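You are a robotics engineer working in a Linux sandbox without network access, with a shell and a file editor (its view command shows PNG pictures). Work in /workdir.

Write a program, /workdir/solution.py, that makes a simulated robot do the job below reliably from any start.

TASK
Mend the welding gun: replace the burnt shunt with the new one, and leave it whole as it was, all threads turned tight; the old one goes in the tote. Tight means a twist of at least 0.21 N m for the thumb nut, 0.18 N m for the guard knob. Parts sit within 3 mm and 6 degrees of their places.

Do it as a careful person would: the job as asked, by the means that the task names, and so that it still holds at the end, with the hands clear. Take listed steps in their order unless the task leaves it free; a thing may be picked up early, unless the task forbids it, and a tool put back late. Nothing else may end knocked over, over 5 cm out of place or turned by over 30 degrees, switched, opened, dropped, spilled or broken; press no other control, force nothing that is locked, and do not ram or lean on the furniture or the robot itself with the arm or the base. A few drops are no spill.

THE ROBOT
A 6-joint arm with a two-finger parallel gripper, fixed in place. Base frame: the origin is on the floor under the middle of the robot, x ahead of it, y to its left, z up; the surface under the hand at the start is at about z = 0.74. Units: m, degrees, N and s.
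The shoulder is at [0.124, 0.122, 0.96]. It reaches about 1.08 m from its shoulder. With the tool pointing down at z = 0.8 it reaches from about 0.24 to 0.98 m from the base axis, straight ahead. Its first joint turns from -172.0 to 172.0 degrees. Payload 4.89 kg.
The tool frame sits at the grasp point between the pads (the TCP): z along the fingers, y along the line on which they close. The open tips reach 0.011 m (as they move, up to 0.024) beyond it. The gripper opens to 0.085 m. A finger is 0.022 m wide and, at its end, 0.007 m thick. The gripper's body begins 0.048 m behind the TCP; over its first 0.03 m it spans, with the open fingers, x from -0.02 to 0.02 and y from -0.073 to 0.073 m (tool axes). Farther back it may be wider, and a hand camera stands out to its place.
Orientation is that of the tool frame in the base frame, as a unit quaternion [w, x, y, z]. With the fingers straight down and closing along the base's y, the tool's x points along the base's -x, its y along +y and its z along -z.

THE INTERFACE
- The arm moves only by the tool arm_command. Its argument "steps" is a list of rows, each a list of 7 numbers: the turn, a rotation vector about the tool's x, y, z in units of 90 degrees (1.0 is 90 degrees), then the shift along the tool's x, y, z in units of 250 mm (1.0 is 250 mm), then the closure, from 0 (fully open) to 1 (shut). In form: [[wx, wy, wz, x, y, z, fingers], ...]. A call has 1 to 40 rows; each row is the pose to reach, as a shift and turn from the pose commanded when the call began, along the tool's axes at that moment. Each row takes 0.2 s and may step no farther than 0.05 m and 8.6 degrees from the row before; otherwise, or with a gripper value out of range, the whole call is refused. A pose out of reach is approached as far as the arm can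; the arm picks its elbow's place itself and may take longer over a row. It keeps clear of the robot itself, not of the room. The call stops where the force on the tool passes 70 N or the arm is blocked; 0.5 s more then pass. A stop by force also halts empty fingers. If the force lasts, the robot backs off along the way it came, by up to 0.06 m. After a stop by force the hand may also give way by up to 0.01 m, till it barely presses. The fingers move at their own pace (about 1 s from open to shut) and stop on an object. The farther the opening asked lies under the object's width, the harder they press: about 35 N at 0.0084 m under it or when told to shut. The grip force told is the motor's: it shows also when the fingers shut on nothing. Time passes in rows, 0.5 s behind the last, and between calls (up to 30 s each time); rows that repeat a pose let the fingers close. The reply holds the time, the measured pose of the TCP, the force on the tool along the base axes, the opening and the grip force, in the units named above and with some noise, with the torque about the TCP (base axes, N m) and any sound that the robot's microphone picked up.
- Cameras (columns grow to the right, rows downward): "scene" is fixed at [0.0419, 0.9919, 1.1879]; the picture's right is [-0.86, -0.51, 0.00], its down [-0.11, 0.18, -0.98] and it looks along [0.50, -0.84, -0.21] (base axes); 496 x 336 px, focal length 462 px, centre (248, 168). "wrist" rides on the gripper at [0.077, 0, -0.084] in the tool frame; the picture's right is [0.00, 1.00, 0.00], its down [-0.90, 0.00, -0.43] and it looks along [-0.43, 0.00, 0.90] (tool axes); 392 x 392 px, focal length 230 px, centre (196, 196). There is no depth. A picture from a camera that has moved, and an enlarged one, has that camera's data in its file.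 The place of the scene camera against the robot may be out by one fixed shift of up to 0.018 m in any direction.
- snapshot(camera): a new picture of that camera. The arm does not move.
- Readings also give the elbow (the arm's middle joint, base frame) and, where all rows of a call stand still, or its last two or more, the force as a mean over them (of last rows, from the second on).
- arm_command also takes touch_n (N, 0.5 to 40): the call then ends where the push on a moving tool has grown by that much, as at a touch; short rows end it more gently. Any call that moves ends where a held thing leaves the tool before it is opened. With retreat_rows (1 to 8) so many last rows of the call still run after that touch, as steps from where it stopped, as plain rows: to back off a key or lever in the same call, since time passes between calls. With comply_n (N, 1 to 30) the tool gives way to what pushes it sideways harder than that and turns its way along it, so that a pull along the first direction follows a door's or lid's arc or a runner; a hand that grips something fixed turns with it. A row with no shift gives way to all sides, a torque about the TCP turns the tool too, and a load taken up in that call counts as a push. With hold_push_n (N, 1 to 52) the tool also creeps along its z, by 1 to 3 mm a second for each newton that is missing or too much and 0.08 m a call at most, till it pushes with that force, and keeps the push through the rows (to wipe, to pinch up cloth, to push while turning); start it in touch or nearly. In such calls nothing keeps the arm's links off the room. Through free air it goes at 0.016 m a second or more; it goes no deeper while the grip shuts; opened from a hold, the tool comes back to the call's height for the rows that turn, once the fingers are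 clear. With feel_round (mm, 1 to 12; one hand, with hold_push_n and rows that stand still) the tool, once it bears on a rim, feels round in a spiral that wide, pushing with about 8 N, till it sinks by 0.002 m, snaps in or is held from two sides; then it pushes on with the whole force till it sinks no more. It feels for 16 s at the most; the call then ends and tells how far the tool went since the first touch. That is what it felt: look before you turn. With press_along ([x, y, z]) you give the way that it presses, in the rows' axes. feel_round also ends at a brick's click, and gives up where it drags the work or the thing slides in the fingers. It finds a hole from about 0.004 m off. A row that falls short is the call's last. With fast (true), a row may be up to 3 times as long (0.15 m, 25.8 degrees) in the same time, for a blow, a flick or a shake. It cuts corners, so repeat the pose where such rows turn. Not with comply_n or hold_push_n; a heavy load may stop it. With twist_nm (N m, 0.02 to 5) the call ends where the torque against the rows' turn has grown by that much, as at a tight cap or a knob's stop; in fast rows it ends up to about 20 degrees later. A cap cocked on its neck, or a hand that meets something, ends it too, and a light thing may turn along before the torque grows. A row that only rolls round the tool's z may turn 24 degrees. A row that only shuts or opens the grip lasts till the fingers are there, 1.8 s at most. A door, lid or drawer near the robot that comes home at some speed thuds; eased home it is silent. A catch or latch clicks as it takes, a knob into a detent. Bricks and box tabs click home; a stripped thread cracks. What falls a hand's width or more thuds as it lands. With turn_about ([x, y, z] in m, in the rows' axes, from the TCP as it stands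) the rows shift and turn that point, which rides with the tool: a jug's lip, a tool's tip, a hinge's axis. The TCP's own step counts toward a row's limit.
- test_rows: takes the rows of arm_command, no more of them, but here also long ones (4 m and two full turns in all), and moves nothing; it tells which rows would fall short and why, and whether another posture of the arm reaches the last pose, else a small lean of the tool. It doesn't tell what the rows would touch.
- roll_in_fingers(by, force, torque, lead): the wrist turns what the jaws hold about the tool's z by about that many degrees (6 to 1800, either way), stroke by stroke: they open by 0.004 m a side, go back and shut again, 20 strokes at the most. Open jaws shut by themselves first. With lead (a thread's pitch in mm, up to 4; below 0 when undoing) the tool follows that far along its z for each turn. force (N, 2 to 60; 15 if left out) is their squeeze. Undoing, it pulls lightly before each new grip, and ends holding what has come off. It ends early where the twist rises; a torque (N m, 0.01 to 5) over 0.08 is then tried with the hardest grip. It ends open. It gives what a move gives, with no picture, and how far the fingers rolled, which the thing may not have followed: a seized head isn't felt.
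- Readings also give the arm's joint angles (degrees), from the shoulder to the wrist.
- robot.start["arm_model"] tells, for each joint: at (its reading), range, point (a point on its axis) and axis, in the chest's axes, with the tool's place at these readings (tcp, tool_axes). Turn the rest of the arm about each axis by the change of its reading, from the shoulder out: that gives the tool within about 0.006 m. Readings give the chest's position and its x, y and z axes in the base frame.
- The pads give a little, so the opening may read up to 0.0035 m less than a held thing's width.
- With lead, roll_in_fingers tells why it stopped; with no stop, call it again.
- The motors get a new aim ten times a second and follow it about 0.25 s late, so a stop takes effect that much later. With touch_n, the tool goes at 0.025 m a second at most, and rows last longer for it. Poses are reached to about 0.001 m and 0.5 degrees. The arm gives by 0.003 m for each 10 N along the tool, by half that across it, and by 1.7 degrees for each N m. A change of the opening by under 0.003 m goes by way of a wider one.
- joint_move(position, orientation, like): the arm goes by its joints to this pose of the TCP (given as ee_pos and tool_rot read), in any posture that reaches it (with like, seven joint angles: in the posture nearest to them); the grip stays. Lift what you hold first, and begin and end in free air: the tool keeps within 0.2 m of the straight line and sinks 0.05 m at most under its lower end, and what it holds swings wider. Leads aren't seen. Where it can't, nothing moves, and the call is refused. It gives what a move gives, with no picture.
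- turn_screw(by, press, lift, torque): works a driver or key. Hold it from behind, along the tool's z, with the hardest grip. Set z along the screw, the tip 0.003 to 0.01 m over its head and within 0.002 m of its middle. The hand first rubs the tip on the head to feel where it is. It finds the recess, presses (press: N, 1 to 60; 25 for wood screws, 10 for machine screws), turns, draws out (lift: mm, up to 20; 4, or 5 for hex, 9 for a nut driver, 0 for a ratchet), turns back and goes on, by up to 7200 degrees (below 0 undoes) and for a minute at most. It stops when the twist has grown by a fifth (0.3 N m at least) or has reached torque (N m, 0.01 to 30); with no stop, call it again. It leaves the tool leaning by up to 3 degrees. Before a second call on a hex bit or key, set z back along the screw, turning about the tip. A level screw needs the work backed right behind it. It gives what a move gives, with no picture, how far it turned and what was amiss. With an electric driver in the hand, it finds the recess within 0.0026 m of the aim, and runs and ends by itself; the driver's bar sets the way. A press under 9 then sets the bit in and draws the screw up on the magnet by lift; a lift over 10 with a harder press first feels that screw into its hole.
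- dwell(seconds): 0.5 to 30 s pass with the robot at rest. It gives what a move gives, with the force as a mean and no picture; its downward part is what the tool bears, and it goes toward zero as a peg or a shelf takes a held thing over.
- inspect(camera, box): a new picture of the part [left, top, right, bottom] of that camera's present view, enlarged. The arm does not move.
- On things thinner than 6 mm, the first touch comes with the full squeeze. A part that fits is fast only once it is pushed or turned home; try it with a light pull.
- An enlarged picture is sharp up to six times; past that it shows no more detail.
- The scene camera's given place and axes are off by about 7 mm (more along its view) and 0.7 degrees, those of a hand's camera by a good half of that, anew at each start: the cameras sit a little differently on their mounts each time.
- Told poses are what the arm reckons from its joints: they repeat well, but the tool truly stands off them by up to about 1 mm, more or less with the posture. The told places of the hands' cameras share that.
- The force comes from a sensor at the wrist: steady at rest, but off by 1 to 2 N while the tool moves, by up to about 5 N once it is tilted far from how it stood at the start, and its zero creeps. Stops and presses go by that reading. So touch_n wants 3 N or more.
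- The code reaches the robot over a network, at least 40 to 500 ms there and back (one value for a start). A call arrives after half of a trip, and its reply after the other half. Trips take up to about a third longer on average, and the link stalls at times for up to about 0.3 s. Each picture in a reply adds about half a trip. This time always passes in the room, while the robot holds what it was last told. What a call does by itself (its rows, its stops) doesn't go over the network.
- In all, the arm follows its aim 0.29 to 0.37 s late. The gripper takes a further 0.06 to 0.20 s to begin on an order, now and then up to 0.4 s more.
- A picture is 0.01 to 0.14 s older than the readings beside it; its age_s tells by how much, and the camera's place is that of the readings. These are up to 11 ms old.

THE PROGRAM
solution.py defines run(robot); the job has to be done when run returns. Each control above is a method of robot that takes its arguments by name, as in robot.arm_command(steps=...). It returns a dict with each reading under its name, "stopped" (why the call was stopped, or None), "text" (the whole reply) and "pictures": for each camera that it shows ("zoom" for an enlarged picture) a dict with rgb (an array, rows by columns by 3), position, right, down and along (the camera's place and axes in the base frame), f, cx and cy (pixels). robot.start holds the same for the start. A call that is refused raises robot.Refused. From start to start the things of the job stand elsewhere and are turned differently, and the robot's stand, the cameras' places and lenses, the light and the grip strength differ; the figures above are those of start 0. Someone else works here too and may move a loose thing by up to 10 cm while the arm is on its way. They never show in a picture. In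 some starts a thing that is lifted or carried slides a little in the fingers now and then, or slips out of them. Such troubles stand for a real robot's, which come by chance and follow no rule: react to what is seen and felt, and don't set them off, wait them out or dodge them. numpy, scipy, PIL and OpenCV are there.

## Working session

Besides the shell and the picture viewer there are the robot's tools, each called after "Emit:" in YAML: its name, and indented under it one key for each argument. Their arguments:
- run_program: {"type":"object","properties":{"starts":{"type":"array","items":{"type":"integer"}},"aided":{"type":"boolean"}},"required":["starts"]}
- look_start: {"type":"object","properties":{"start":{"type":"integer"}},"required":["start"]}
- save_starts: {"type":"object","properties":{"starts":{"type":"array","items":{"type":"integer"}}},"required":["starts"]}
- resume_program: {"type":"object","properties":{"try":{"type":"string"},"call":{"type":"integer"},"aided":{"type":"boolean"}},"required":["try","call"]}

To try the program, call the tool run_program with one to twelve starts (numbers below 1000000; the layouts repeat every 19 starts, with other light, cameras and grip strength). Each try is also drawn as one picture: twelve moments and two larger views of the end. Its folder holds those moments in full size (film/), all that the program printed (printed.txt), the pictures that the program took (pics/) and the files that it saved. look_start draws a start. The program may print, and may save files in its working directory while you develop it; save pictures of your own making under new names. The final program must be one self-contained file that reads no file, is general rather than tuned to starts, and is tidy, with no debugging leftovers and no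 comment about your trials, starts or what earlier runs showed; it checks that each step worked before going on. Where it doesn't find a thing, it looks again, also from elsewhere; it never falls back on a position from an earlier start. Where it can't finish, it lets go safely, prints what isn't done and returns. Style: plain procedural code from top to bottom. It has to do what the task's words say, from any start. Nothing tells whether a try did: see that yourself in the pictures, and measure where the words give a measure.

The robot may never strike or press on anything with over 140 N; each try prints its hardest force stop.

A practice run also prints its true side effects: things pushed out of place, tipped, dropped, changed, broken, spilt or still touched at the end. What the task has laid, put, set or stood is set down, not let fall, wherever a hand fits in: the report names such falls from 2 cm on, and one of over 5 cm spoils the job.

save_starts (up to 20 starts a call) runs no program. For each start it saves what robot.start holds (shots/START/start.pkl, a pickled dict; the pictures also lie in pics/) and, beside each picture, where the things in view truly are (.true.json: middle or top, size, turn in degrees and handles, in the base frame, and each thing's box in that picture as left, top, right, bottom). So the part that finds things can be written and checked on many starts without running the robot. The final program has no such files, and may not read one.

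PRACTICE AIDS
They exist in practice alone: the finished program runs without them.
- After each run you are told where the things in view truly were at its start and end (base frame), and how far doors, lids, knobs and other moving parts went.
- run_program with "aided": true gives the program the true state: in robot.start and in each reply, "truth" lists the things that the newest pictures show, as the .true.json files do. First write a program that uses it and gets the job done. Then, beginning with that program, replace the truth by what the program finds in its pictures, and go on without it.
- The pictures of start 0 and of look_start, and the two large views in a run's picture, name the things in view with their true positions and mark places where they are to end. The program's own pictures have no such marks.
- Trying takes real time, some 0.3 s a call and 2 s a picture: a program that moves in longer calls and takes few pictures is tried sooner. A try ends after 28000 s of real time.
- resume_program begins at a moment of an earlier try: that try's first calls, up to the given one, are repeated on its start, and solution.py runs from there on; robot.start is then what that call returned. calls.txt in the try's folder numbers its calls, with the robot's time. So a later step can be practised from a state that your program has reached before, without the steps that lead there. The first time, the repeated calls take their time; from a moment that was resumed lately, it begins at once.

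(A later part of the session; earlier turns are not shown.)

```bash
cd /workdir/dev; sed -n 960,1466p main.py
```

```text
    """Touch the guard's top to learn the true height of the work."""
    set_opening(0.008)
    top = now.parts["guard"].offset[2] + GUARD.top
    touch = pointing_down(*apply(now.gun, (-0.045, 0, top + FINGER_REACH)), now.work_yaw)
    travel(raised(touch, 0.035))
    if not lower(raised(touch, -0.03)):
        raise Setback("the guard was not felt")
    set_gun(raised(now.gun, now.tool[2, 3] - touch[2, 3]))
    rise()
    set_opening(FULL_OPENING)


def calibrate():
    """Fit the wrist camera's error and the gun's place to the guard's outline in views from all round."""
    guard = now.parts["guard"]
    views, mounts = [], []
    for station in [(0, 0, 0.23, -90), (0, 0, 0.23, 90), (0, 0, 0.23, 0), (0, 0, 0.185, 0),
                    (0.1, 0.25, 0.38, 0), (0.1, -0.25, 0.38, 0)]:
        travel(pose(*now.gun[:3, 3], now.work_yaw) @ pointing_down(*station))
        tool = now.tool
        views.append(look())
        mounts.append(inv(tool) @ views[-1].told)
    now.mount[:3, 3] = np.mean(mounts, axis=0)[:3, 3]
    now.mount[:3, :3] = Rotation.from_matrix(np.array(mounts)[:, :3, :3]).mean().as_matrix()

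    def unpack(values):
        return now.camera_error @ nudge(values[:6] / 1000), pose(values[6] / 1000, values[7] / 1000, 0, values[8] / 10)

    def misfits(values):
        error, change = unpack(values)
        return np.concatenate([misfit(view, guard.seat @ change, edges, view.told @ error)
                               for view, edges in zip(views, traced)])

    values = np.zeros(9)
    for reach in (16, 10, 6, 3, 2, 2):
        error, change = unpack(values)
        for view in views:
            view.camera = view.told @ error
        traced = [trace(view, GUARD, guard.seat @ change, reach) for view in views]
        values = least_squares(misfits, values, loss="cauchy", f_scale=reach / 6).x
    if np.sum(abs(misfits(values)) < 0.8) < 0.5 * len(views) * len(GUARD.edges):
        raise Setback("the guard's outline does not fit the pictures")
    now.camera_error, change = unpack(values)
    set_gun(guard.seat @ change @ inv(guard.seat) @ now.gun)
    return views[-2:]


def survey():
    """Find the gun, the new shunt and the tote."""
    find_gun()
    feel_height()
    views = calibrate()
    for part, side in ((now.parts["tote"], -0.3), (now.parts["new shunt"], 0.3)):
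        found = [find(view, part, now.gun, 0.55) for view in views]
        found = [place for place in found if place is not None]
        part.place = found[0] if found else now.gun @ pose(y=side)
        if not found and not seek(part):
            raise Setback(f"the {part.name} is nowhere to be seen")


# ---------------------------------------------------------------- taking and setting down

def shut_on(part):
    """Grip the part; a nut or washer by its flats, since its corners give a poor hold."""
    kind = part.kind
    for remaining in reversed(range(3)):
        set_opening(kind.shut_to)
        width = now.reading["opening"]
        fits = abs(width - kind.width) < 0.005
        if fits and (width < kind.flats or not remaining):
            return
        set_opening(open_width(kind))
        if not fits:
            raise Setback(f"the fingers shut to {1000 * width:.0f} mm, which is not the {part.name}")
        roll(15 if now.reading["joint angles"][6] > -100 else -15, 0.0)


def take_hold(part, hold):
    now.held, now.hold, now.grip, part.on_gun = part, hold, now.reading["opening"], False


def comes_free(part):
    """Try to lift the held part off its stud; where it is fast, ease back and let go."""
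    start = now.tool
    if not move(raised(start, part.kind.pin + 0.004), step=0.002, touch_n=6 if part.kind.pitch else 15):
        return True
    move(start)
    leave_on_gun(part)
    return False


def leave_on_gun(part):
    release()
    part.on_gun, part.place = True, raised(part.seat, part.gap)


def release():
    part, now.held = now.held, None
    part.place = pose(*(now.tool @ now.hold)[:3, 3], heading(now.tool @ now.hold))
    set_opening(open_width(part.kind))


def hover_height(kind):
    """How far above the grasp the fingertips are clear of the part."""
    return kind.size[2] + FINGER_REACH - kind.hold[2, 3] + 0.008


STANCES = np.array([pointing_down(0, 0, 0, 0) @ turned(about_x=slope) @ turned(about_y=lean)
                    for slope, lean in product(range(-24, 25, 8), range(-60, 61, 4))])
SIDEWAYS = (*range(60, 121, 15), *range(240, 301, 15))      # yaws in which the wrist leans clear of gun and robot


def most_upright(kind, hold, width):
    """The hand's best stance for setting down a part that is held askew.

    Gives how awkward it is (in degrees), and the hold on a level place just under part and fingers.
    """
    ups = STANCES[:, 2, :3]
    tips, body, foot = ((points @ ups.T).min(0) for points in
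                        (finger_tips(width), hand_body(width), apply(hold, kind.skin[:, :3])))
    upright = abs(ups @ hold[:3, 2]) if kind.two_faced else ups @ hold[:3, 2]
    left, lean = np.degrees(np.arccos(np.clip([upright, -ups[:, 2]], -1, 1)))
    on_end = (abs(ups @ hold[:3, 0]) > 0.7) & (not kind.is_round)
    left[left > np.where(on_end, 65, 125)] = 180        # it would fall back on its head
    awkward = (np.maximum(left, 10) + 0.25 * lean + 1000 * np.maximum(foot - tips, 0)
               + 360 * (body < np.minimum(tips, foot) + 0.006))
    best = np.argmin(awkward)
    under = pose(*middle_of(kind, STANCES[best] @ hold)[:2], min(tips[best], foot[best]))
    return awkward[best], inv(STANCES[best]) @ under


def askew_grasps(part, lying):
    """The ways to grip the part as it lies: merit, tool pose, the pose to come from, and the opening."""
    kind = part.kind
    floor = apply(lying, kind.skin[:, :3])[:, 2].min()
    for (middle, line, width), side in product(kind.handles, (1, -1)):
        x, y, rise = side * lying[:3, :3] @ line
        straight = (pointing_down(*apply(lying, middle), np.degrees(np.arctan2(y, x)) + 90)
                    @ turned(about_x=-np.degrees(np.arcsin(np.clip(rise, -0.5, 0.5)))))
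        for lean, shift in product((-28, -14, 0, 15, 30, 45, 60), (-0.007, 0.0, 0.007)):
            tool = straight @ turned(about_y=lean) @ pose(shift, 0, -0.012)
            tool = raised(tool, max(0.0, floor + 0.003 - apply(tool, finger_tips(width))[:, 2].min()))
            hold = inv(tool) @ lying
            x, y, z = apply(hold, kind.skin[:, :3]).T
            palm = (z + 0.03 + 0.5 * np.clip(abs(x) - 0.02, 0, 0.06)).min()
            fingers = np.max([abs(x) - 0.016, width / 2 + 0.005 - abs(y), z - 0.022], axis=0).min()
            beside, _, beyond = apply(hold, middle)
            drawbacks = (1.3e-4 * most_upright(kind, hold, width)[0] + 4e-7 * lean ** 2 - 3 * min(palm, fingers, 0.0)
                         + 0.3 * abs(beside) + max(0.0, beyond - 0.015) + 0.023 * kind.weight * abs(middle[0])
                         + 0.2 * max(0.0, abs(rise) - 0.6))
            above = pose(*-0.06 * straight[:3, 2]) @ tool
            yield ease(part, lying, tool, width + 0.018) - drawbacks, tool, above, width + 0.018


def fetch(part, lying):
    """Grip a part that lies askew and set it on the open bench as upright as the hand can; tell whether it came."""
    kind, spot = part.kind, free_spot(part)
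    memory = picture_way(part, lying, spot)
    _, grasp, above, opening = max(askew_grasps(part, lying), key=lambda option: option[0])
    now.blocked.append(grasp)           # should this fail, the hand will come another way
    set_opening(opening)
    travel(above)
    if lower(grasp):
        move(pose(*0.002 * unit((above - grasp)[:3, 3])) @ now.tool)
    start = now.tool
    if norm((start - grasp)[:3, 3]) < 0.014:
        set_opening(0.0)
    if 0.003 < now.reading["opening"] < opening - 0.005:
        take_hold(part, inv(start) @ lying)
        span = norm(apply(now.hold, kind.skin[:, :3]), axis=1).max()        # it may swing down this far
        if not move(raised(start, now.gun[2, 3] + CARRY_HEIGHT + span - start[2, 3]), step=0.004, touch_n=15):
            now.blocked.pop()
            part.memory, now.hold = memory, most_upright(kind, now.hold, now.grip)[1]
            set_down(part, spot, span / 2, SIDEWAYS)
            return True
        move(start, step=0.004, touch_n=15)
        now.held = None
    set_opening(opening)
    move(above, step=0.005)
    return False


def is_on_stud(part, place):
    return apart(place, part.seat) < 0.004 and tilt(place) < 10 and -0.004 < (place - part.seat)[2, 3] < part.kind.pin


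def is_at_hand(part, place):
    """Whether the part stands level here, with room for the usual grasp."""
    kind = part.kind
    if place[2, 2] < 0.99999 or not kind.is_round and place[2, 3] > now.gun[2, 3] + 0.006:
        return False
    return ease(part, place, hand_pose(part, place, kind.hold), open_width(kind)) > -0.008


def recover(part):
    """Find a part that has gone astray, and see to it that it stands level where the hand can take it."""
    for _ in range(4):
        lying = locate(part)
        part.on_gun = lying is not None and lying[2, 2] > 0 and is_on_stud(part, lying)
        if part.on_gun or lying is not None and is_at_hand(part, lying):
            part.place, part.lost = pose(*lying[:3, 3], heading(lying)), False
            return
        if lying is None or not fetch(part, lying):
            if seek(part):
                return
            break
    raise Setback(f"the {part.name} is not found standing level")


def approach(part, just_seen=False):
    """Bring the open fingers just above the part and measure where it is; give the pose of the grasp."""
    kind = part.kind
    open_for(part)
    for _ in range(TRIES):
        hover = raised(hand_pose(part, part.place, kind.hold), hover_height(kind))
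        travel(hover)
        place = look_closely(part, part.place, 0.012 if kind.is_round or part.on_gun else 0.1)
        if place is None and not just_seen:
            part.lost = True
            just_seen = not part.on_gun and seek(part)
            if just_seen:
                continue
            now.blocked.append(hover)
            raise Setback(f"the {part.name} is not where it was")
        part.place = part.place if place is None else place
        grasp = hand_pose(part, part.place, kind.hold)
        if apart(grasp, hover) < 0.015 and abs(wrap(heading(grasp) - heading(hover))) < 20:
            go(raised(grasp, hover_height(kind)))
            return grasp
    raise Setback(f"the {part.name} does not stay in one place")


def reach_down(part, grasp):
    if lower(grasp) and now.tool[2, 3] > grasp[2, 3] + 0.002:
        now.blocked.append(now.tool)
        raise Setback(f"the fingers met something beside the {part.name}")


def new_grip(axis, wrist):
    """Turn the open hand by whole facets to about this wrist angle, with the TCP at the place `axis`."""
    roll(FACET * round((now.reading["joint angles"][6] - wrist) / FACET), axis[2, 3] - now.tool[2, 3])
    if apart(now.tool, axis) > 0.0008 or tilt(now.tool) > 0.8:
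        move(pointing_down(*axis[:3, 3], heading(now.tool)))


def stroke(part, direction):
    """One swing of the wrist on a thread, upward (1) or downward (-1); tell whether the twist stopped it."""
    kind = part.kind
    new_grip(raised(part.seat @ inv(kind.hold), part.gap), direction * SWING)
    shut_on(part)
    turn = now.reading["joint angles"][6] + direction * SWING
    part.gap = min(part.gap + kind.pitch * turn / 360, kind.thread)
    part.place = raised(part.seat, part.gap)
    return roll(turn, kind.pitch * turn / 360, twist_nm=0.3 if direction < 0 else 2.0)


def unscrew(part):
    """Undo it stroke by stroke; near the thread's end, try after each whether it comes away."""
    kind = part.kind
    for _ in range(15):
        stroke(part, 1)
        if part.gap < kind.thread - kind.pitch / 2:
            set_opening(open_width(kind))
            continue
        take_hold(part, kind.hold)
        if comes_free(part):
            return
    raise Setback(f"the {part.name} does not come off its thread")


def record_stud(part):
    """A nut or the knob shows exactly where its stud is, and so where the parts under it belong."""
    for other in now.parts.values():
        if other.kind.is_round and other.offset[:2] == part.offset[:2]:
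            other.seat = pose(*part.place[:2, 3], other.seat[2, 3], now.work_yaw)
    front, rear = (now.parts[name].seat[:3, 3] for name in ("front nut", "rear nut"))
    yaw = np.degrees(np.arctan2(*(rear - front)[1::-1]))
    shunt = now.parts["new shunt"]
    shunt.seat = pose(*(front + rear)[:2] / 2, shunt.seat[2, 3], yaw)


def take(part, destination):
    """Get the part into the hand and clear of its stud."""
    if now.held is part:
        return
    was_lost = part.lost
    if was_lost:
        recover(part)
    part.memory = picture_way(part, part.place, destination)
    grasp = approach(part, was_lost)
    part.memory.place, on_gun = part.place, part.on_gun
    part.lost = not on_gun              # a grasp that fails may upset a loose part
    reach_down(part, grasp)
    if on_gun and part.kind.pitch:
        record_stud(part)
        unscrew(part)
    else:
        shut_on(part)
        part.lost = False
        take_hold(part, part.kind.hold)
        if on_gun and not comes_free(part):
            raise Setback(f"the {part.name} sticks on its studs")


def foot_height(place):
    """How far the held part's underside is above this place."""
    return (now.tool @ now.hold)[2, 3] - place[2, 3]


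def set_down(part, place, doubt=0.0, turns=None):
    """Lower the held part till it bears, and let go only if that is at about the place's height."""
    goal = hand_pose(part, place, now.hold, turns)
    sag = 0.01 + 0.12 * part.kind.size[0] + doubt       # how much lower it may hang if it has slid
    travel(raised(goal, sag + 0.005))
    if not lower(raised(goal, -0.008 - doubt)) or foot_height(place) > sag:
        now.blocked.append(now.tool)
        raise Setback(f"the {part.name} found no level place to stand")
    release()
    part.place[2, 3] = place[2, 3]


def park(part):
    """Lay the part aside; the rear washer has its shortest way to the transformer's top."""
    spot = pose(*apply(now.gun, SHELF), now.work_yaw)
    if part.name != "rear washer" or any(apart(spot, tool) < 0.03 for tool in now.blocked):
        spot = free_spot(part)
    take(part, spot)
    set_down(part, spot)
    rise()


def discard(part):
    """Lay the part in the tote, which is looked at again from just above its rim."""
    tote = now.parts["tote"]
    take(part, tote.place)
    now.aside = tote.name
    for _ in range(TRIES):
        travel(raised(hand_pose(part, tote.place, now.hold), TOTE.top + 0.025))
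        place = look_closely(tote, tote.place, 0.12)
        if place is None:
            seek(tote)
            continue
        moved, tote.place = apart(place, tote.place), place
        if moved < 0.008:
            set_down(part, raised(place, TOTE_FLOOR))
            rise()
            break
    now.aside = None
    if now.held is part:
        raise Setback("the tote does not stay in one place")
    place = look_closely(part, part.place, 0.03)
    if place is None or apart(place, tote.place) > 0.04:
        raise Setback(f"the {part.name} is not seen in the tote")


# ---------------------------------------------------------------- putting together

def measure_hold(part):
    """See how the part sits in the fingers; where it has not slid, only its sideways place is in doubt."""
    usual = now.tool @ part.kind.hold
    place = look_closely(part, now.tool @ now.hold, 0.012, (0.002, -0.001, -0.004, -0.007, -0.01))
    if place is None or tilt(place @ inv(usual)) > 8:
        raise Setback(f"the {part.name} does not sit well in the fingers")
    if part.kind.is_round and tilt(place @ inv(usual)) < 3.5 and abs(place[2, 3] - usual[2, 3]) < 0.002:
        level = look_closely(part, usual, 0.012)
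        place = place if level is None else level
    now.hold = inv(now.tool) @ place


def slip_on(part):
    """Lower the held part over its stud, as far as its seat or the start of its thread."""
    kind = part.kind
    rest = raised(part.seat, kind.thread if kind.pitch else 0.0)
    margin = 0.002 if kind.pitch else 0.003
    for _ in range(3):
        travel(raised(hand_pose(part, part.seat, now.hold), kind.pin + 0.008 + 0.04 * kind.size[0]))
        measure_hold(part)
        goal = hand_pose(part, rest, now.hold)
        go(raised(goal, part.seat[2, 3] + kind.pin + 0.005 - rest[2, 3]))
        lower(raised(goal, -0.005))
        if foot_height(rest) > margin:
            command([[0] * 6] * 5, hold_push_n=8, feel_round=4)
            if foot_height(rest) > margin:
                move(raised(now.tool, 0.002))
                lower(raised(now.tool, -foot_height(rest) - 0.005))
        if abs(foot_height(rest)) <= margin:
            return
        go(raised(now.tool, kind.pin + 0.014 - foot_height(part.seat)), step=0.004)
    raise Setback(f"the {part.name} does not go onto its stud")


def start_thread(part):
    """Turn the held part back and then on under a light push, and try it with a light pull."""
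    for wrist in (-SWING, SWING):
        axis = pose(*(now.tool @ now.hold)[:3, 3])
        goal = axis @ pose(yaw=now.reading["joint angles"][6] - wrist) @ inv(axis) @ now.tool
        move(goal, pivot=now.hold[:3, 3], hold_push_n=5)
    part.gap = part.kind.thread - part.kind.pitch * 2 * SWING / 360
    if comes_free(part):
        raise Setback(f"the {part.name} did not take on its thread")


def tighten(part):
    """Run it down by quick strokes; the last turns are made by feel, till the twist is reached twice over."""
    kind = part.kind
    seated = part.seat @ inv(kind.hold)
    while part.gap > 1.5 * kind.pitch:
        stopped = stroke(part, -1)
        set_opening(open_width(kind))
        if stopped:
            break
    reached = 0
    for _ in range(12):
        new_grip(raised(seated, min(part.gap, kind.pitch) / 2), 0)
        reading = note(now.robot.roll_in_fingers(by=720, force=20, torque=kind.torque, lead=1000 * kind.pitch))
        set_opening(open_width(kind))
        reached = reached + 1 if "rose to the torque" in reading["text"] else 0
        if reached == 2:
            part.gap = 0.0
            return
    raise Setback(f"the {part.name} does not get tight")


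def is_seated(part, place):
    return place is not None and norm((place - part.seat)[:3, 3]) < 0.003 and tilt(place) < 5


def check_seat(part):
    """Look whether the part sits where it belongs; if it does not seem to, look once more from higher up."""
    kind = part.kind
    go(raised(now.tool, hover_height(kind)))
    travel(raised(hand_pose(part, part.seat, kind.hold), hover_height(kind)))
    part.place = part.seat
    if not (is_seated(part, look_closely(part, part.seat, 0.006, (0.0, 0.003)))
            or is_seated(part, level_place(part, part.seat))):
        part.lost = True
        raise Setback(f"the {part.name} is not seen on its seat")


def fit(part):
    kind = part.kind
    if now.held is part:
        park(part)
    if part.lost or not part.on_gun:
        take(part, part.seat)
        slip_on(part)
        if kind.pitch:
            start_thread(part)
        else:
            leave_on_gun(part)
    elif kind.pitch:
        reach_down(part, approach(part))
    if kind.pitch:
        tighten(part)
    check_seat(part)


# ---------------------------------------------------------------- the job

def persist(action, *arguments):
    """Carry out one step, beginning anew from above after a setback."""
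    for attempt in range(TRIES):
        try:
            if attempt and now.gun is not None:
                rise()
            return action(*arguments)
        except Setback as why:
            if attempt == TRIES - 1:
                raise
            print(f"Trying again: {why}.")


def withdraw():
    """Set down whatever is held and take the hand up and away from the gun."""
    if now.held is not None:
        persist(park, now.held)
    rise()
    travel(pointing_down(*apply(now.gun, (-0.05, 0, 0.3)), now.work_yaw))


def run(robot):
    start = robot.start
    now.robot, now.closure, now.held, now.gun, now.aside, now.blocked = robot, 0.0, None, None, None, []
    note(start)
    now.shoulder = np.add(start["chest position"], start["arm_model"]["point"][0])
    now.lens = make_view(start["pictures"]["wrist"])
    now.mount, now.camera_error = inv(now.tool) @ now.lens.told, np.eye(4)
    now.parts = {name: Record(name=name, kind=kind, offset=offset, place=None, gap=0.0, lost=False,
                              on_gun=name not in ("new shunt", "tote"))
                 for name, kind, offset in PARTS}

    fasteners = ["knob", "guard", "front nut", "rear nut", "front washer", "rear washer"]
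    steps = [("find the gun, the tote and the new shunt", survey)]
    steps += [(f"take off the {name}", park, now.parts[name]) for name in fasteners]
    steps += [("lay the burnt shunt in the tote", discard, now.parts["burnt shunt"])]
    steps += [(f"fit the {name}", fit, now.parts[name]) for name in ["new shunt", *reversed(fasteners)]]
    try:
        while steps:
            persist(*steps[0][1:])
            print(f"Done: {steps.pop(0)[0]}.")
    except (Setback, robot.Refused) as why:
        print(f"Stopped: {why}. Not done: {'; '.join(step[0] for step in steps)}.")
    try:
        if now.gun is not None:
            withdraw()
    except (Setback, robot.Refused) as why:
        print(f"The hand could not be taken clear: {why}.")
```

```bash
cd /workdir/dev; cat harness.py; echo ------; cat expC.py; echo -----; cat drops.py; echo ----; cat off.py; echo ----; cat ed.py; cat build.sh
```

```text
# ================= development harness (never part of the final file) =================
import pickle as _pk
_LOG = []
import builtins as _bi
_F = open("log.txt", "w")
def print(*a):
    _bi.print(*a, file=_F, flush=True)
    if not str(a[0]).startswith(("   ", "Done")): _bi.print(*a)
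    if str(a[0]).startswith("Done"):
        _bi.print(f"   STATE at call {now.robot.n}", file=_F, flush=True)
        st = {k: getattr(now, k) for k in ("gun", "work_yaw", "mount", "camera_error", "shoulder", "closure")}
        st["parts"] = {n: {k: getattr(p, k) for k in ("place", "seat", "gap", "lost", "on_gun")} for n, p in now.parts.items()}
        _pk.dump(st, open(f"state_{now.robot.n}.pkl", "wb"))
class _Proxy:
    def __init__(self, robot):
        self._r = robot; self.start = robot.start; self.Refused = robot.Refused; self.truth = robot.start.get("truth"); self.n = 0
    def __getattr__(self, name):
        f = getattr(self._r, name)
        def call(**kw):
            r = f(**kw); self.n += 1
            if r.get("truth"): self.truth = r["truth"]
            if "ee_pos" in r:
                o = {k: v for k, v in kw.items() if k != "steps"}
                extra = [l for l in r["text"].split("\n") if not l.startswith(("time_s", "ee_pos", "tool_rot", "force", "mean force", "wrist_t", "opening", "grip_f", "joint", "elbow", "chest"))]
                q = r["tool_rot"]; R = Rotation.from_quat([*q[1:], q[0]]).as_matrix()
                print(f"   #{self.n} t{r['time_s']:.0f} {name[:4]}{len(kw.get('steps', []))} {o or ''} p{r['ee_pos']} h{heading(R):.1f} tl{tilt(R):.1f} j7 {r['joint angles'][6]} F{r.get('mean force', r['force'])} Tz{r['wrist_torque'][2]} o{r['opening']}", " | ".join(extra).replace("the force on the tool changed by as much as was asked","TOUCH").replace("; the commanded pose now lies on the row's line, as far along as the tool got","")[:300])
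            return r
        return call
def _truth(kind, place):
    key = {id(KNOB): "knob", id(NUT): "nut", id(WASHER): "washer", id(GUARD): "shunt guard", id(NEW_SHUNT): "new shunt", id(BURNT_SHUNT): "burnt", id(TOTE): "tote"}[id(kind)]
    out = []
    for t in now.robot.truth or []:
        if key in t["name"]:
            c = np.array(t.get("centre", t.get("top")), float); c[2] = t["foot_top_z"][0] if "foot_top_z" in t else c[2] - 0.004
            out.append((norm(c - place[:3, 3]), np.round((place[:3, 3] - c) * 1e3, 1).tolist(), round(float(wrap(heading(place) - t["yaw"] - (0 if kind is TOTE else 90), 180)), 1), t.get("tilt")))
    return min(out, key=lambda o: o[0])[1:] if out else None
_refine, _candidates, _hand_view, _run, _calibrate, _measure_hold, _find = refine, candidates, hand_view, run, calibrate, measure_hold, find
def hand_view(picture, tool, opening):
    view = _hand_view(picture, tool, opening); view.index = len(_LOG)
    _LOG.append(dict(n=now.robot.n, pic=picture, tool=tool, opening=opening, error=now.camera_error, truth=now.robot.truth, fits=[], asks=[]))
    return view
def candidates(view, kind, near, radius, swing):
    c = _candidates(view, kind, near, radius, swing); now.scores.update({id(p): s for s, p in c}); now.keep += c; return c
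def refine(view, kind, place, free):
    r = _refine(view, kind, place, free); now.tried.append((now.scores[id(place)], *r)); return r
def find(view, part, near, radius, swing=90, lifts=(0.0,)):
    now.scores, now.tried, now.keep = {}, [], []
    place = _find(view, part, near, radius, swing, lifts)
    name = [k for k, v in globals().items() if v is part.kind and k.isupper()][0]
    _LOG[view.index]["asks"].append((name, near, radius, swing, lifts, place, view.camera, view.seen > 0.5))
    show = [t for t in now.tried if t[1] is place] or now.tried[:1]
    rest = max([min(1, t[0] / max(t[3], .01)) + t[2] for t in now.tried if show and apart(t[1], show[0][1]) > 0.002] + [0])
    for s, p, sup, vis in show:
        _LOG[view.index]["fits"].append((name, p))
        print(f"   @{view.index} {part.name} {'OK' if place is not None else 'NONE'} r{radius:.3f} free={len(lifts) > 1} score{s:.2f} sup{sup:.2f} vis{vis:.2f} merit{min(1, s / max(vis, .01)) + sup:.2f} next{rest:.2f} at{np.round(p[:3, 3], 4).tolist()} h{heading(p):.1f} tl{tilt(p):.1f} err{_truth(part.kind, p)}")
    if not show: print(f"   @{view.index} {part.name} NONE no candidates")
    return place
def calibrate():
    v = _calibrate(); e = now.camera_error
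    print("   CAL", np.round(e[:3, 3] * 1e3, 1), np.round(Rotation.from_matrix(e[:3, :3]).as_rotvec(degrees=True), 2), "gun", np.round(now.gun[:3, 3], 4), round(heading(now.gun), 2), _truth(GUARD, now.parts["guard"].seat))
    return v
def measure_hold(part):
    _measure_hold(part); d = now.hold @ inv(part.kind.hold)
    print("   HOLD", part.name, np.round((now.hold - part.kind.hold)[:3, 3] * 1e3, 1), np.round(Rotation.from_matrix(d[:3, :3]).as_rotvec(degrees=True), 1))
_locate, _askew, _examine, _likely, _fitsil, _set_down = locate, askew_grasps, examine, likely_points, fit_silhouettes, set_down
_DROPS = []; _EXAMS = []
def _true_all(part):
    key = {"knob": "knob", "guard": "shunt guard", "burnt shunt": "burnt", "new shunt": "new shunt"}.get(part.name, part.name.split()[-1])
    return [(np.round(apply(inv(now.gun), t["centre"]), 3).tolist(), round(float(wrap(t["yaw"] + 90 - heading(now.gun)))), t.get("tilt")) for t in now.robot.truth or [] if key in t["name"] and "centre" in t]
def _show(kind, p):
    return None if p is None else (np.round(apply(inv(now.gun) @ p, (0, 0, kind.size[2] / 2)), 3).tolist(), np.round(Rotation.from_matrix((inv(now.gun) @ p)[:3, :3]).as_euler("xyz", degrees=True)).tolist())
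def likely_points(part, views, maps):
    g = _likely(part, views, maps)
    _DROPS.append(dict(name=part.name, before=[v.index for v in part.memory.views], after=[v.index for v in views], ends=part.memory.ends, place=part.memory.place, gun=now.gun, truth=now.robot.truth, guesses=[pose(*p) for p in g]))
    _pk.dump(_DROPS, open("drops.pkl", "wb"))
    print("   POINTS", part.name, [np.round(apply(inv(now.gun), p), 3).tolist() for p in g], "TRUE", _true_all(part))
    return g
def fit_silhouettes(kind, views, maps, point):
    p = _fitsil(kind, views, maps, point); print("   SILH", _show(kind, p)); return p
def examine(part, guess):
    m, p = _examine(part, guess)
    _EXAMS.append(dict(name=part.name, views=list(range(len(_LOG) - 3, len(_LOG))), point=middle_of(part.kind, guess), gun=now.gun, truth=now.robot.truth, merit=m, pose=p))
    _pk.dump(_EXAMS, open("exams.pkl", "wb"))
    print("   EXAM", part.name, f"@{len(_LOG) - 3}", round(m, 2), _show(part.kind, p), "other" if is_another(part, p) else "")
    return m, p
def locate(part):
    p = _locate(part)
    print("   LOCATE", part.name, _show(part.kind, p), "TRUE", _true_all(part), "t", now.reading["time_s"])
    _pk.dump(_LOG, open("log.pkl", "wb"))
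    return p
def askew_grasps(part, lying):
    o = list(_askew(part, lying)); m, tool, above, w = max(o, key=lambda o: o[0]); r = inv(now.gun) @ tool
    a, hold = most_upright(part.kind, inv(tool) @ lying, w - 0.018)
    print("   FETCH", part.name, "merit", round(m, 4), "ease", round(ease(part, lying, tool, w), 4), "tcp", np.round(r[:3, 3], 3).tolist(), "h", round(heading(r)), "up", np.round(r[2, :3], 2).tolist(), "w", w, "awk", round(a), "stance up", np.round(hold[:3, 2], 2).tolist())
    return o
import os as _os, random as _random
_RNG = _random.Random(_os.urandom(4))
_STRESS = {}
_INJ = Record(left=None, count=0)
_take_hold, _command = take_hold, command
def take_hold(part, hold):
    _take_hold(part, hold)
    p, longest = _STRESS.get(part.name.split()[-1], (0, 0))
    _INJ.left = _RNG.uniform(0.03, longest) if _INJ.count < 4 and not part.lost and _RNG.random() < p else None
def command(rows, **options):
    if now.held is not None and _INJ.left is not None and "hold_push_n" not in options:
        steps = norm(np.diff(np.vstack([[0, 0, 0], np.array(rows)[:, 3:]]), axis=0), axis=1).cumsum()
        if steps[-1] > _INJ.left:
            k = int(np.argmax(steps > _INJ.left)); part = now.held
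            wide = float(1 - open_width(part.kind) / FULL_OPENING)
            out = [[*(np.divide(row[:3], 90)), *(np.divide(row[3:], 0.25)), now.closure if i < k else wide] for i, row in enumerate((rows + rows[-1:] * 2)[:min(40, k + 2)])]
            note(now.robot.arm_command(steps=np.array(out).tolist(), **options))
            print("DROP", part.name, "at", np.round(apply(inv(now.gun) @ now.tool @ now.hold, (0, 0, 0)), 3))
            now.held, _INJ.left = None, None; _INJ.count += 1
            part.place, part.lost = pose(*now.tool[:2, 3], now.gun[2, 3], heading(now.tool @ now.hold)), True
            set_opening(open_width(part.kind))
            _command([[0, 0, 0, 0, 0, -0.003]] * 3)
            raise Setback(f"the {part.name} was let go on purpose")
        _INJ.left -= steps[-1]
    return _command(rows, **options)
def run(robot):
    try:
        _run(_Proxy(robot))
    finally:
        _pk.dump(_LOG, open("log.pkl", "wb"))
------

class _Over(Exception): pass
_park = park
def _drop(part):
    now.held = None
    part.place, part.lost = pose(*now.tool[:2, 3], now.gun[2, 3], heading(now.tool @ now.hold)), True
    print("DROP", part.name, "at", np.round(apply(inv(now.gun) @ now.tool @ now.hold, (0, 0, 0)), 3), "tilt", round(tilt(now.tool)))
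    set_opening(open_width(part.kind))
    command([[0, 0, 0, 0, 0, -0.003]] * 3)
def _tilted(part):
    for _ in range(400):
        big = not part.kind.is_round
        place = now.gun @ pose(_RNG.uniform(-0.28, -0.15), _RNG.uniform(-0.25, 0.25))
        lean = _RNG.uniform(70, 100) if part.kind is not GUARD else _RNG.uniform(0, 30)
        tool = pointing_down(*place[:2, 3], now.gun[2, 3] + (_RNG.uniform(0.07, 0.11) if part.kind is not GUARD else 0.16), _RNG.uniform(-180, 180)) @ turned(about_y=lean)
        if part.kind is GUARD: tool = tool @ turned(about_x=_RNG.choice((-1, 1)) * _RNG.uniform(50, 75))
        if abs(tool[:3, 2] @ wrist_axes(tool)[2]) < 0.6 and abs(wrist_angle(tool)) < 130 and ease(part, place, tool, 0.05) > 0.007 and clearance(apply(tool @ now.hold, part.kind.skin[:, :3]) - [0, 0, 0.2], (part.name,)) > 0.02:
            up = pointing_down(*tool[:2, 3], carry_height() + 0.04, heading(tool @ turned(about_y=-lean)) if part.kind is not GUARD else heading(tool))
            travel(up)
            for share in (0.5, 1.0):
                turn = Rotation.from_matrix((inv(up) @ tool)[:3, :3]).as_rotvec() * share
                goal = up @ nudge([0, 0, 0, *turn]); rel = inv(now.tool) @ goal
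                rv = Rotation.from_matrix(rel[:3, :3]).as_rotvec(degrees=True)
                command([[*(rv * k / 8), *(rel[:3, 3] * k / 8)] for k in (1, 2, 3, 4, 5, 6, 7, 8, 8)])
            d = inv(now.tool)[:3, :3] @ [0, 0, tool[2, 3] - now.tool[2, 3]]
            command([[0, 0, 0, *(d * k / 12)] for k in range(1, 13)])
            _drop(part)
            d = inv(now.tool)[:3, :3] @ [0, 0, 0.12]
            command([[0, 0, 0, *(d * k / 4)] for k in range(1, 5)])
            rel = inv(now.tool) @ up; rv = Rotation.from_matrix(rel[:3, :3]).as_rotvec(degrees=True)
            command([[*(rv * k / 16), *(rel[:3, 3] * k / 16)] for k in range(1, 17)])
            return
    print("no tilted pose"); _drop(part)
def _fling(part, a, b, share):
    pa, pb = hand_pose(part, a, now.hold), hand_pose(part, b, now.hold)
    height = max(carry_height(pb), pa[2, 3])
    line = pb[:3, 3] - pa[:3, 3]; line[2] = 0; length = norm(line); u = line / length
    lead = min(0.08, share * length)
    travel(pose(*(u * (share * length - lead))) @ raised(pa, height - pa[2, 3]))
    d = inv(now.tool)[:3, :3] @ u
    shut, wide = now.closure, float(1 - open_width(part.kind) / FULL_OPENING)
    rows = [[0, 0, 0, *(d * lead * k / 2 / 0.25), shut if k < 3 else wide] for k in (1, 2, 3)]
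    note(now.robot.arm_command(steps=np.array(rows + rows[-1:]).tolist()))
    _drop(part)
def _tilt_of(part):
    ts = _true_all(part); p = apply(inv(now.gun), part.memory.place[:3, 3])
    return min(ts, key=lambda t: norm(np.subtract(t[0], p)))[2] if ts else None
def experiment():
    global TRIES
    TRIES = 4; dead = set(); tested = False
    while now.reading["time_s"] < 2300 and len(dead) < 3:
        name = _RNG.choice(["knob"] * 6 + ["front nut"] * 4 + ["front washer"] * 3 + ["guard"] * 4 + ["new shunt"] * 2)
        if name in dead: continue
        part = now.parts[name]
        try:
            persist(take, part, part.seat)
            try:
                if _RNG.random() < 0.6: _tilted(part)
                else: _fling(part, part.memory.place, part.seat, _RNG.uniform(0.25, 0.95))
            except Setback as why:
                print("natural", why)
            t0 = now.reading["time_s"]
            persist(take, part, part.seat)
            print("RESULT ok", name, "dt", round(now.reading["time_s"] - t0), "true tilt", _tilt_of(part))
            if name == "front nut" and not tested and (_tilt_of(part) or 0) > 150:
                tested = True
                try:
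                    slip_on(part); start_thread(part); print("RESULT upside-down nut took on its thread")
                except Setback as why:
                    print("RESULT upside-down nut:", why)
            persist(_park, part)
        except Setback as why:
            print("RESULT FAIL", name, why); dead.add(name)
            if now.held is not None: rise(); _drop(now.held)
            rise()
def park(part):
    if part.name == "rear nut": return
    if part.name == "rear washer":
        experiment(); raise _Over()
    _park(part)
_run2 = run
def run(robot):
    try: _run2(robot)
    except _Over: pass
-----
# drops.py run [k...] : show before/after/evidence for located drops
import sys
from off import *
def load(run):
    run=glob.glob(f'/workdir/runs/{run}*')[0]; L=pickle.load(open(run+'/log.pkl','rb')); D=pickle.load(open(run+'/drops.pkl','rb'))
    for d in D:
        setup(); now.gun=d['gun']; now.work_yaw=heading(L[d['after'][0]]['tool']); part=now.parts[d['name']]
        def V(i):
            e=L[i]; now.camera_error=e['error']; return hand_view(e['pic'],e['tool'],e['opening'])
        part.memory=Record(ends=d['ends'],place=d['place'],views=[V(i) for i in d['before']])
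        yield d,part,[V(i) for i in d['after']]
def truth(d):
    key = {"knob": "knob", "guard": "shunt guard", "burnt shunt": "burnt", "new shunt": "new shunt"}.get(d['name'], d['name'].split()[-1])
    return [t for t in d['truth'] if key in t['name'] and 'centre' in t]
if __name__=='__main__':
    T=[]
    for k,(d,part,views) in enumerate(load(sys.argv[1])):
        if sys.argv[2:] and str(k) not in sys.argv[2:]: continue
        maps=[evidence(part,o,n) for o,n in zip(part.memory.views,views)]
        g=d['guesses'][0] if d['guesses'] else part.memory.place
        for v,m in zip(views,maps):
            c=project(v,apply(g,(0,0,part.kind.size[2]/2))); r=30 if part.kind.is_round else 65; sc=196/(2*r)
            A=np.array([[sc,0,98-sc*c[0]],[0,sc,98-sc*c[1]]])
            a=cv2.warpAffine(np.clip(v.image,0,255).astype('u1'),A,(196,196)); b=cv2.warpAffine(np.dstack([m*255]*3).astype('u1'),A,(196,196))
            if not part.kind.is_round:
                for x,y in project(v,apply(g,part.kind.skin[:,:3]))@A[:,:2].T+A[:,2]: cv2.circle(b,(int(x),int(y)),1,(255,0,255),-1)
            T+=[a,b]
    mont(T,8)
----
# offline helpers
import main as M, numpy as np, cv2, pickle, glob
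from main import *
def setup():
    now.camera_error=np.eye(4); now.held=None; now.aside=None; now.blocked=[]; now.shoulder=np.array([.06,0,.96])
    now.parts={name: Record(name=name, kind=kind, offset=offset, place=None, on_gun=True) for name, kind, offset in PARTS}
def T4(p,R):
    T=np.eye(4); T[:3,:3]=R; T[:3,3]=p; return T
def draw(view,kind=None,place=None,sc=1):
    im=view.image.copy(); im[view.seen<0.5]=im[view.seen<0.5]*0.7+[0,60,0]
    im=cv2.resize(np.clip(im,0,255).astype('u1'),None,fx=sc,fy=sc)
    if place is not None:
        xy, outward, wall = kind.edges[:, :2], kind.edges[:, 2:4], kind.edges[:, 4]
        facing = ((apply(inv(place), view.camera[:3, 3])[:2] - xy) * outward).sum(1) > 0
        for x,y in (project(view,apply(place,np.column_stack([xy, kind.top - wall * facing])))+.5)*sc: 
            if 0<=x<im.shape[1] and 0<=y<im.shape[0]: im[int(y),int(x)]=(255,0,255)
    return im
def mont(T,cols,out='/tmp/m.png'):
    h=max(t.shape[0] for t in T); w=max(t.shape[1] for t in T)
    T=[np.pad(t,((0,h-t.shape[0]),(0,w-t.shape[1]),(0,0))) for t in T]
    while len(T)%cols: T.append(T[0]*0)
    cv2.imwrite(out,np.vstack([np.hstack(T[k:k+cols]) for k in range(0,len(T),cols)])[:,:,::-1])
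----
class Ed:
    def __init__(self, path='main.py'):
        self.path = path; self.s = open(path).read()
    def rep(self, old, new):
        assert self.s.count(old) == 1, (self.s.count(old), old)
        self.s = self.s.replace(old, new)
    def func(self, name, new):
        import re
        m = re.search(r'^def ' + name + r'\(.*?(?=^\S|\Z)', self.s, re.S | re.M) if False else None
        i = self.s.index('\ndef ' + name + '(') + 1
        j = self.s.find('\n\n\n', i)
        j = len(self.s) if j < 0 else j + 1
        self.s = self.s[:i] + new.lstrip('\n') + (self.s[j:] if new.strip() else self.s[j + 2:])
    def save(self):
        open(self.path, 'w').write(self.s)
#!/bin/sh
cd /workdir/dev
if [ "$1" = final ]; then cp main.py ../solution.py; else cat main.py harness.py > ../solution.py; fi
python -m py_compile ../solution.py && rm -rf ../__pycache__
```

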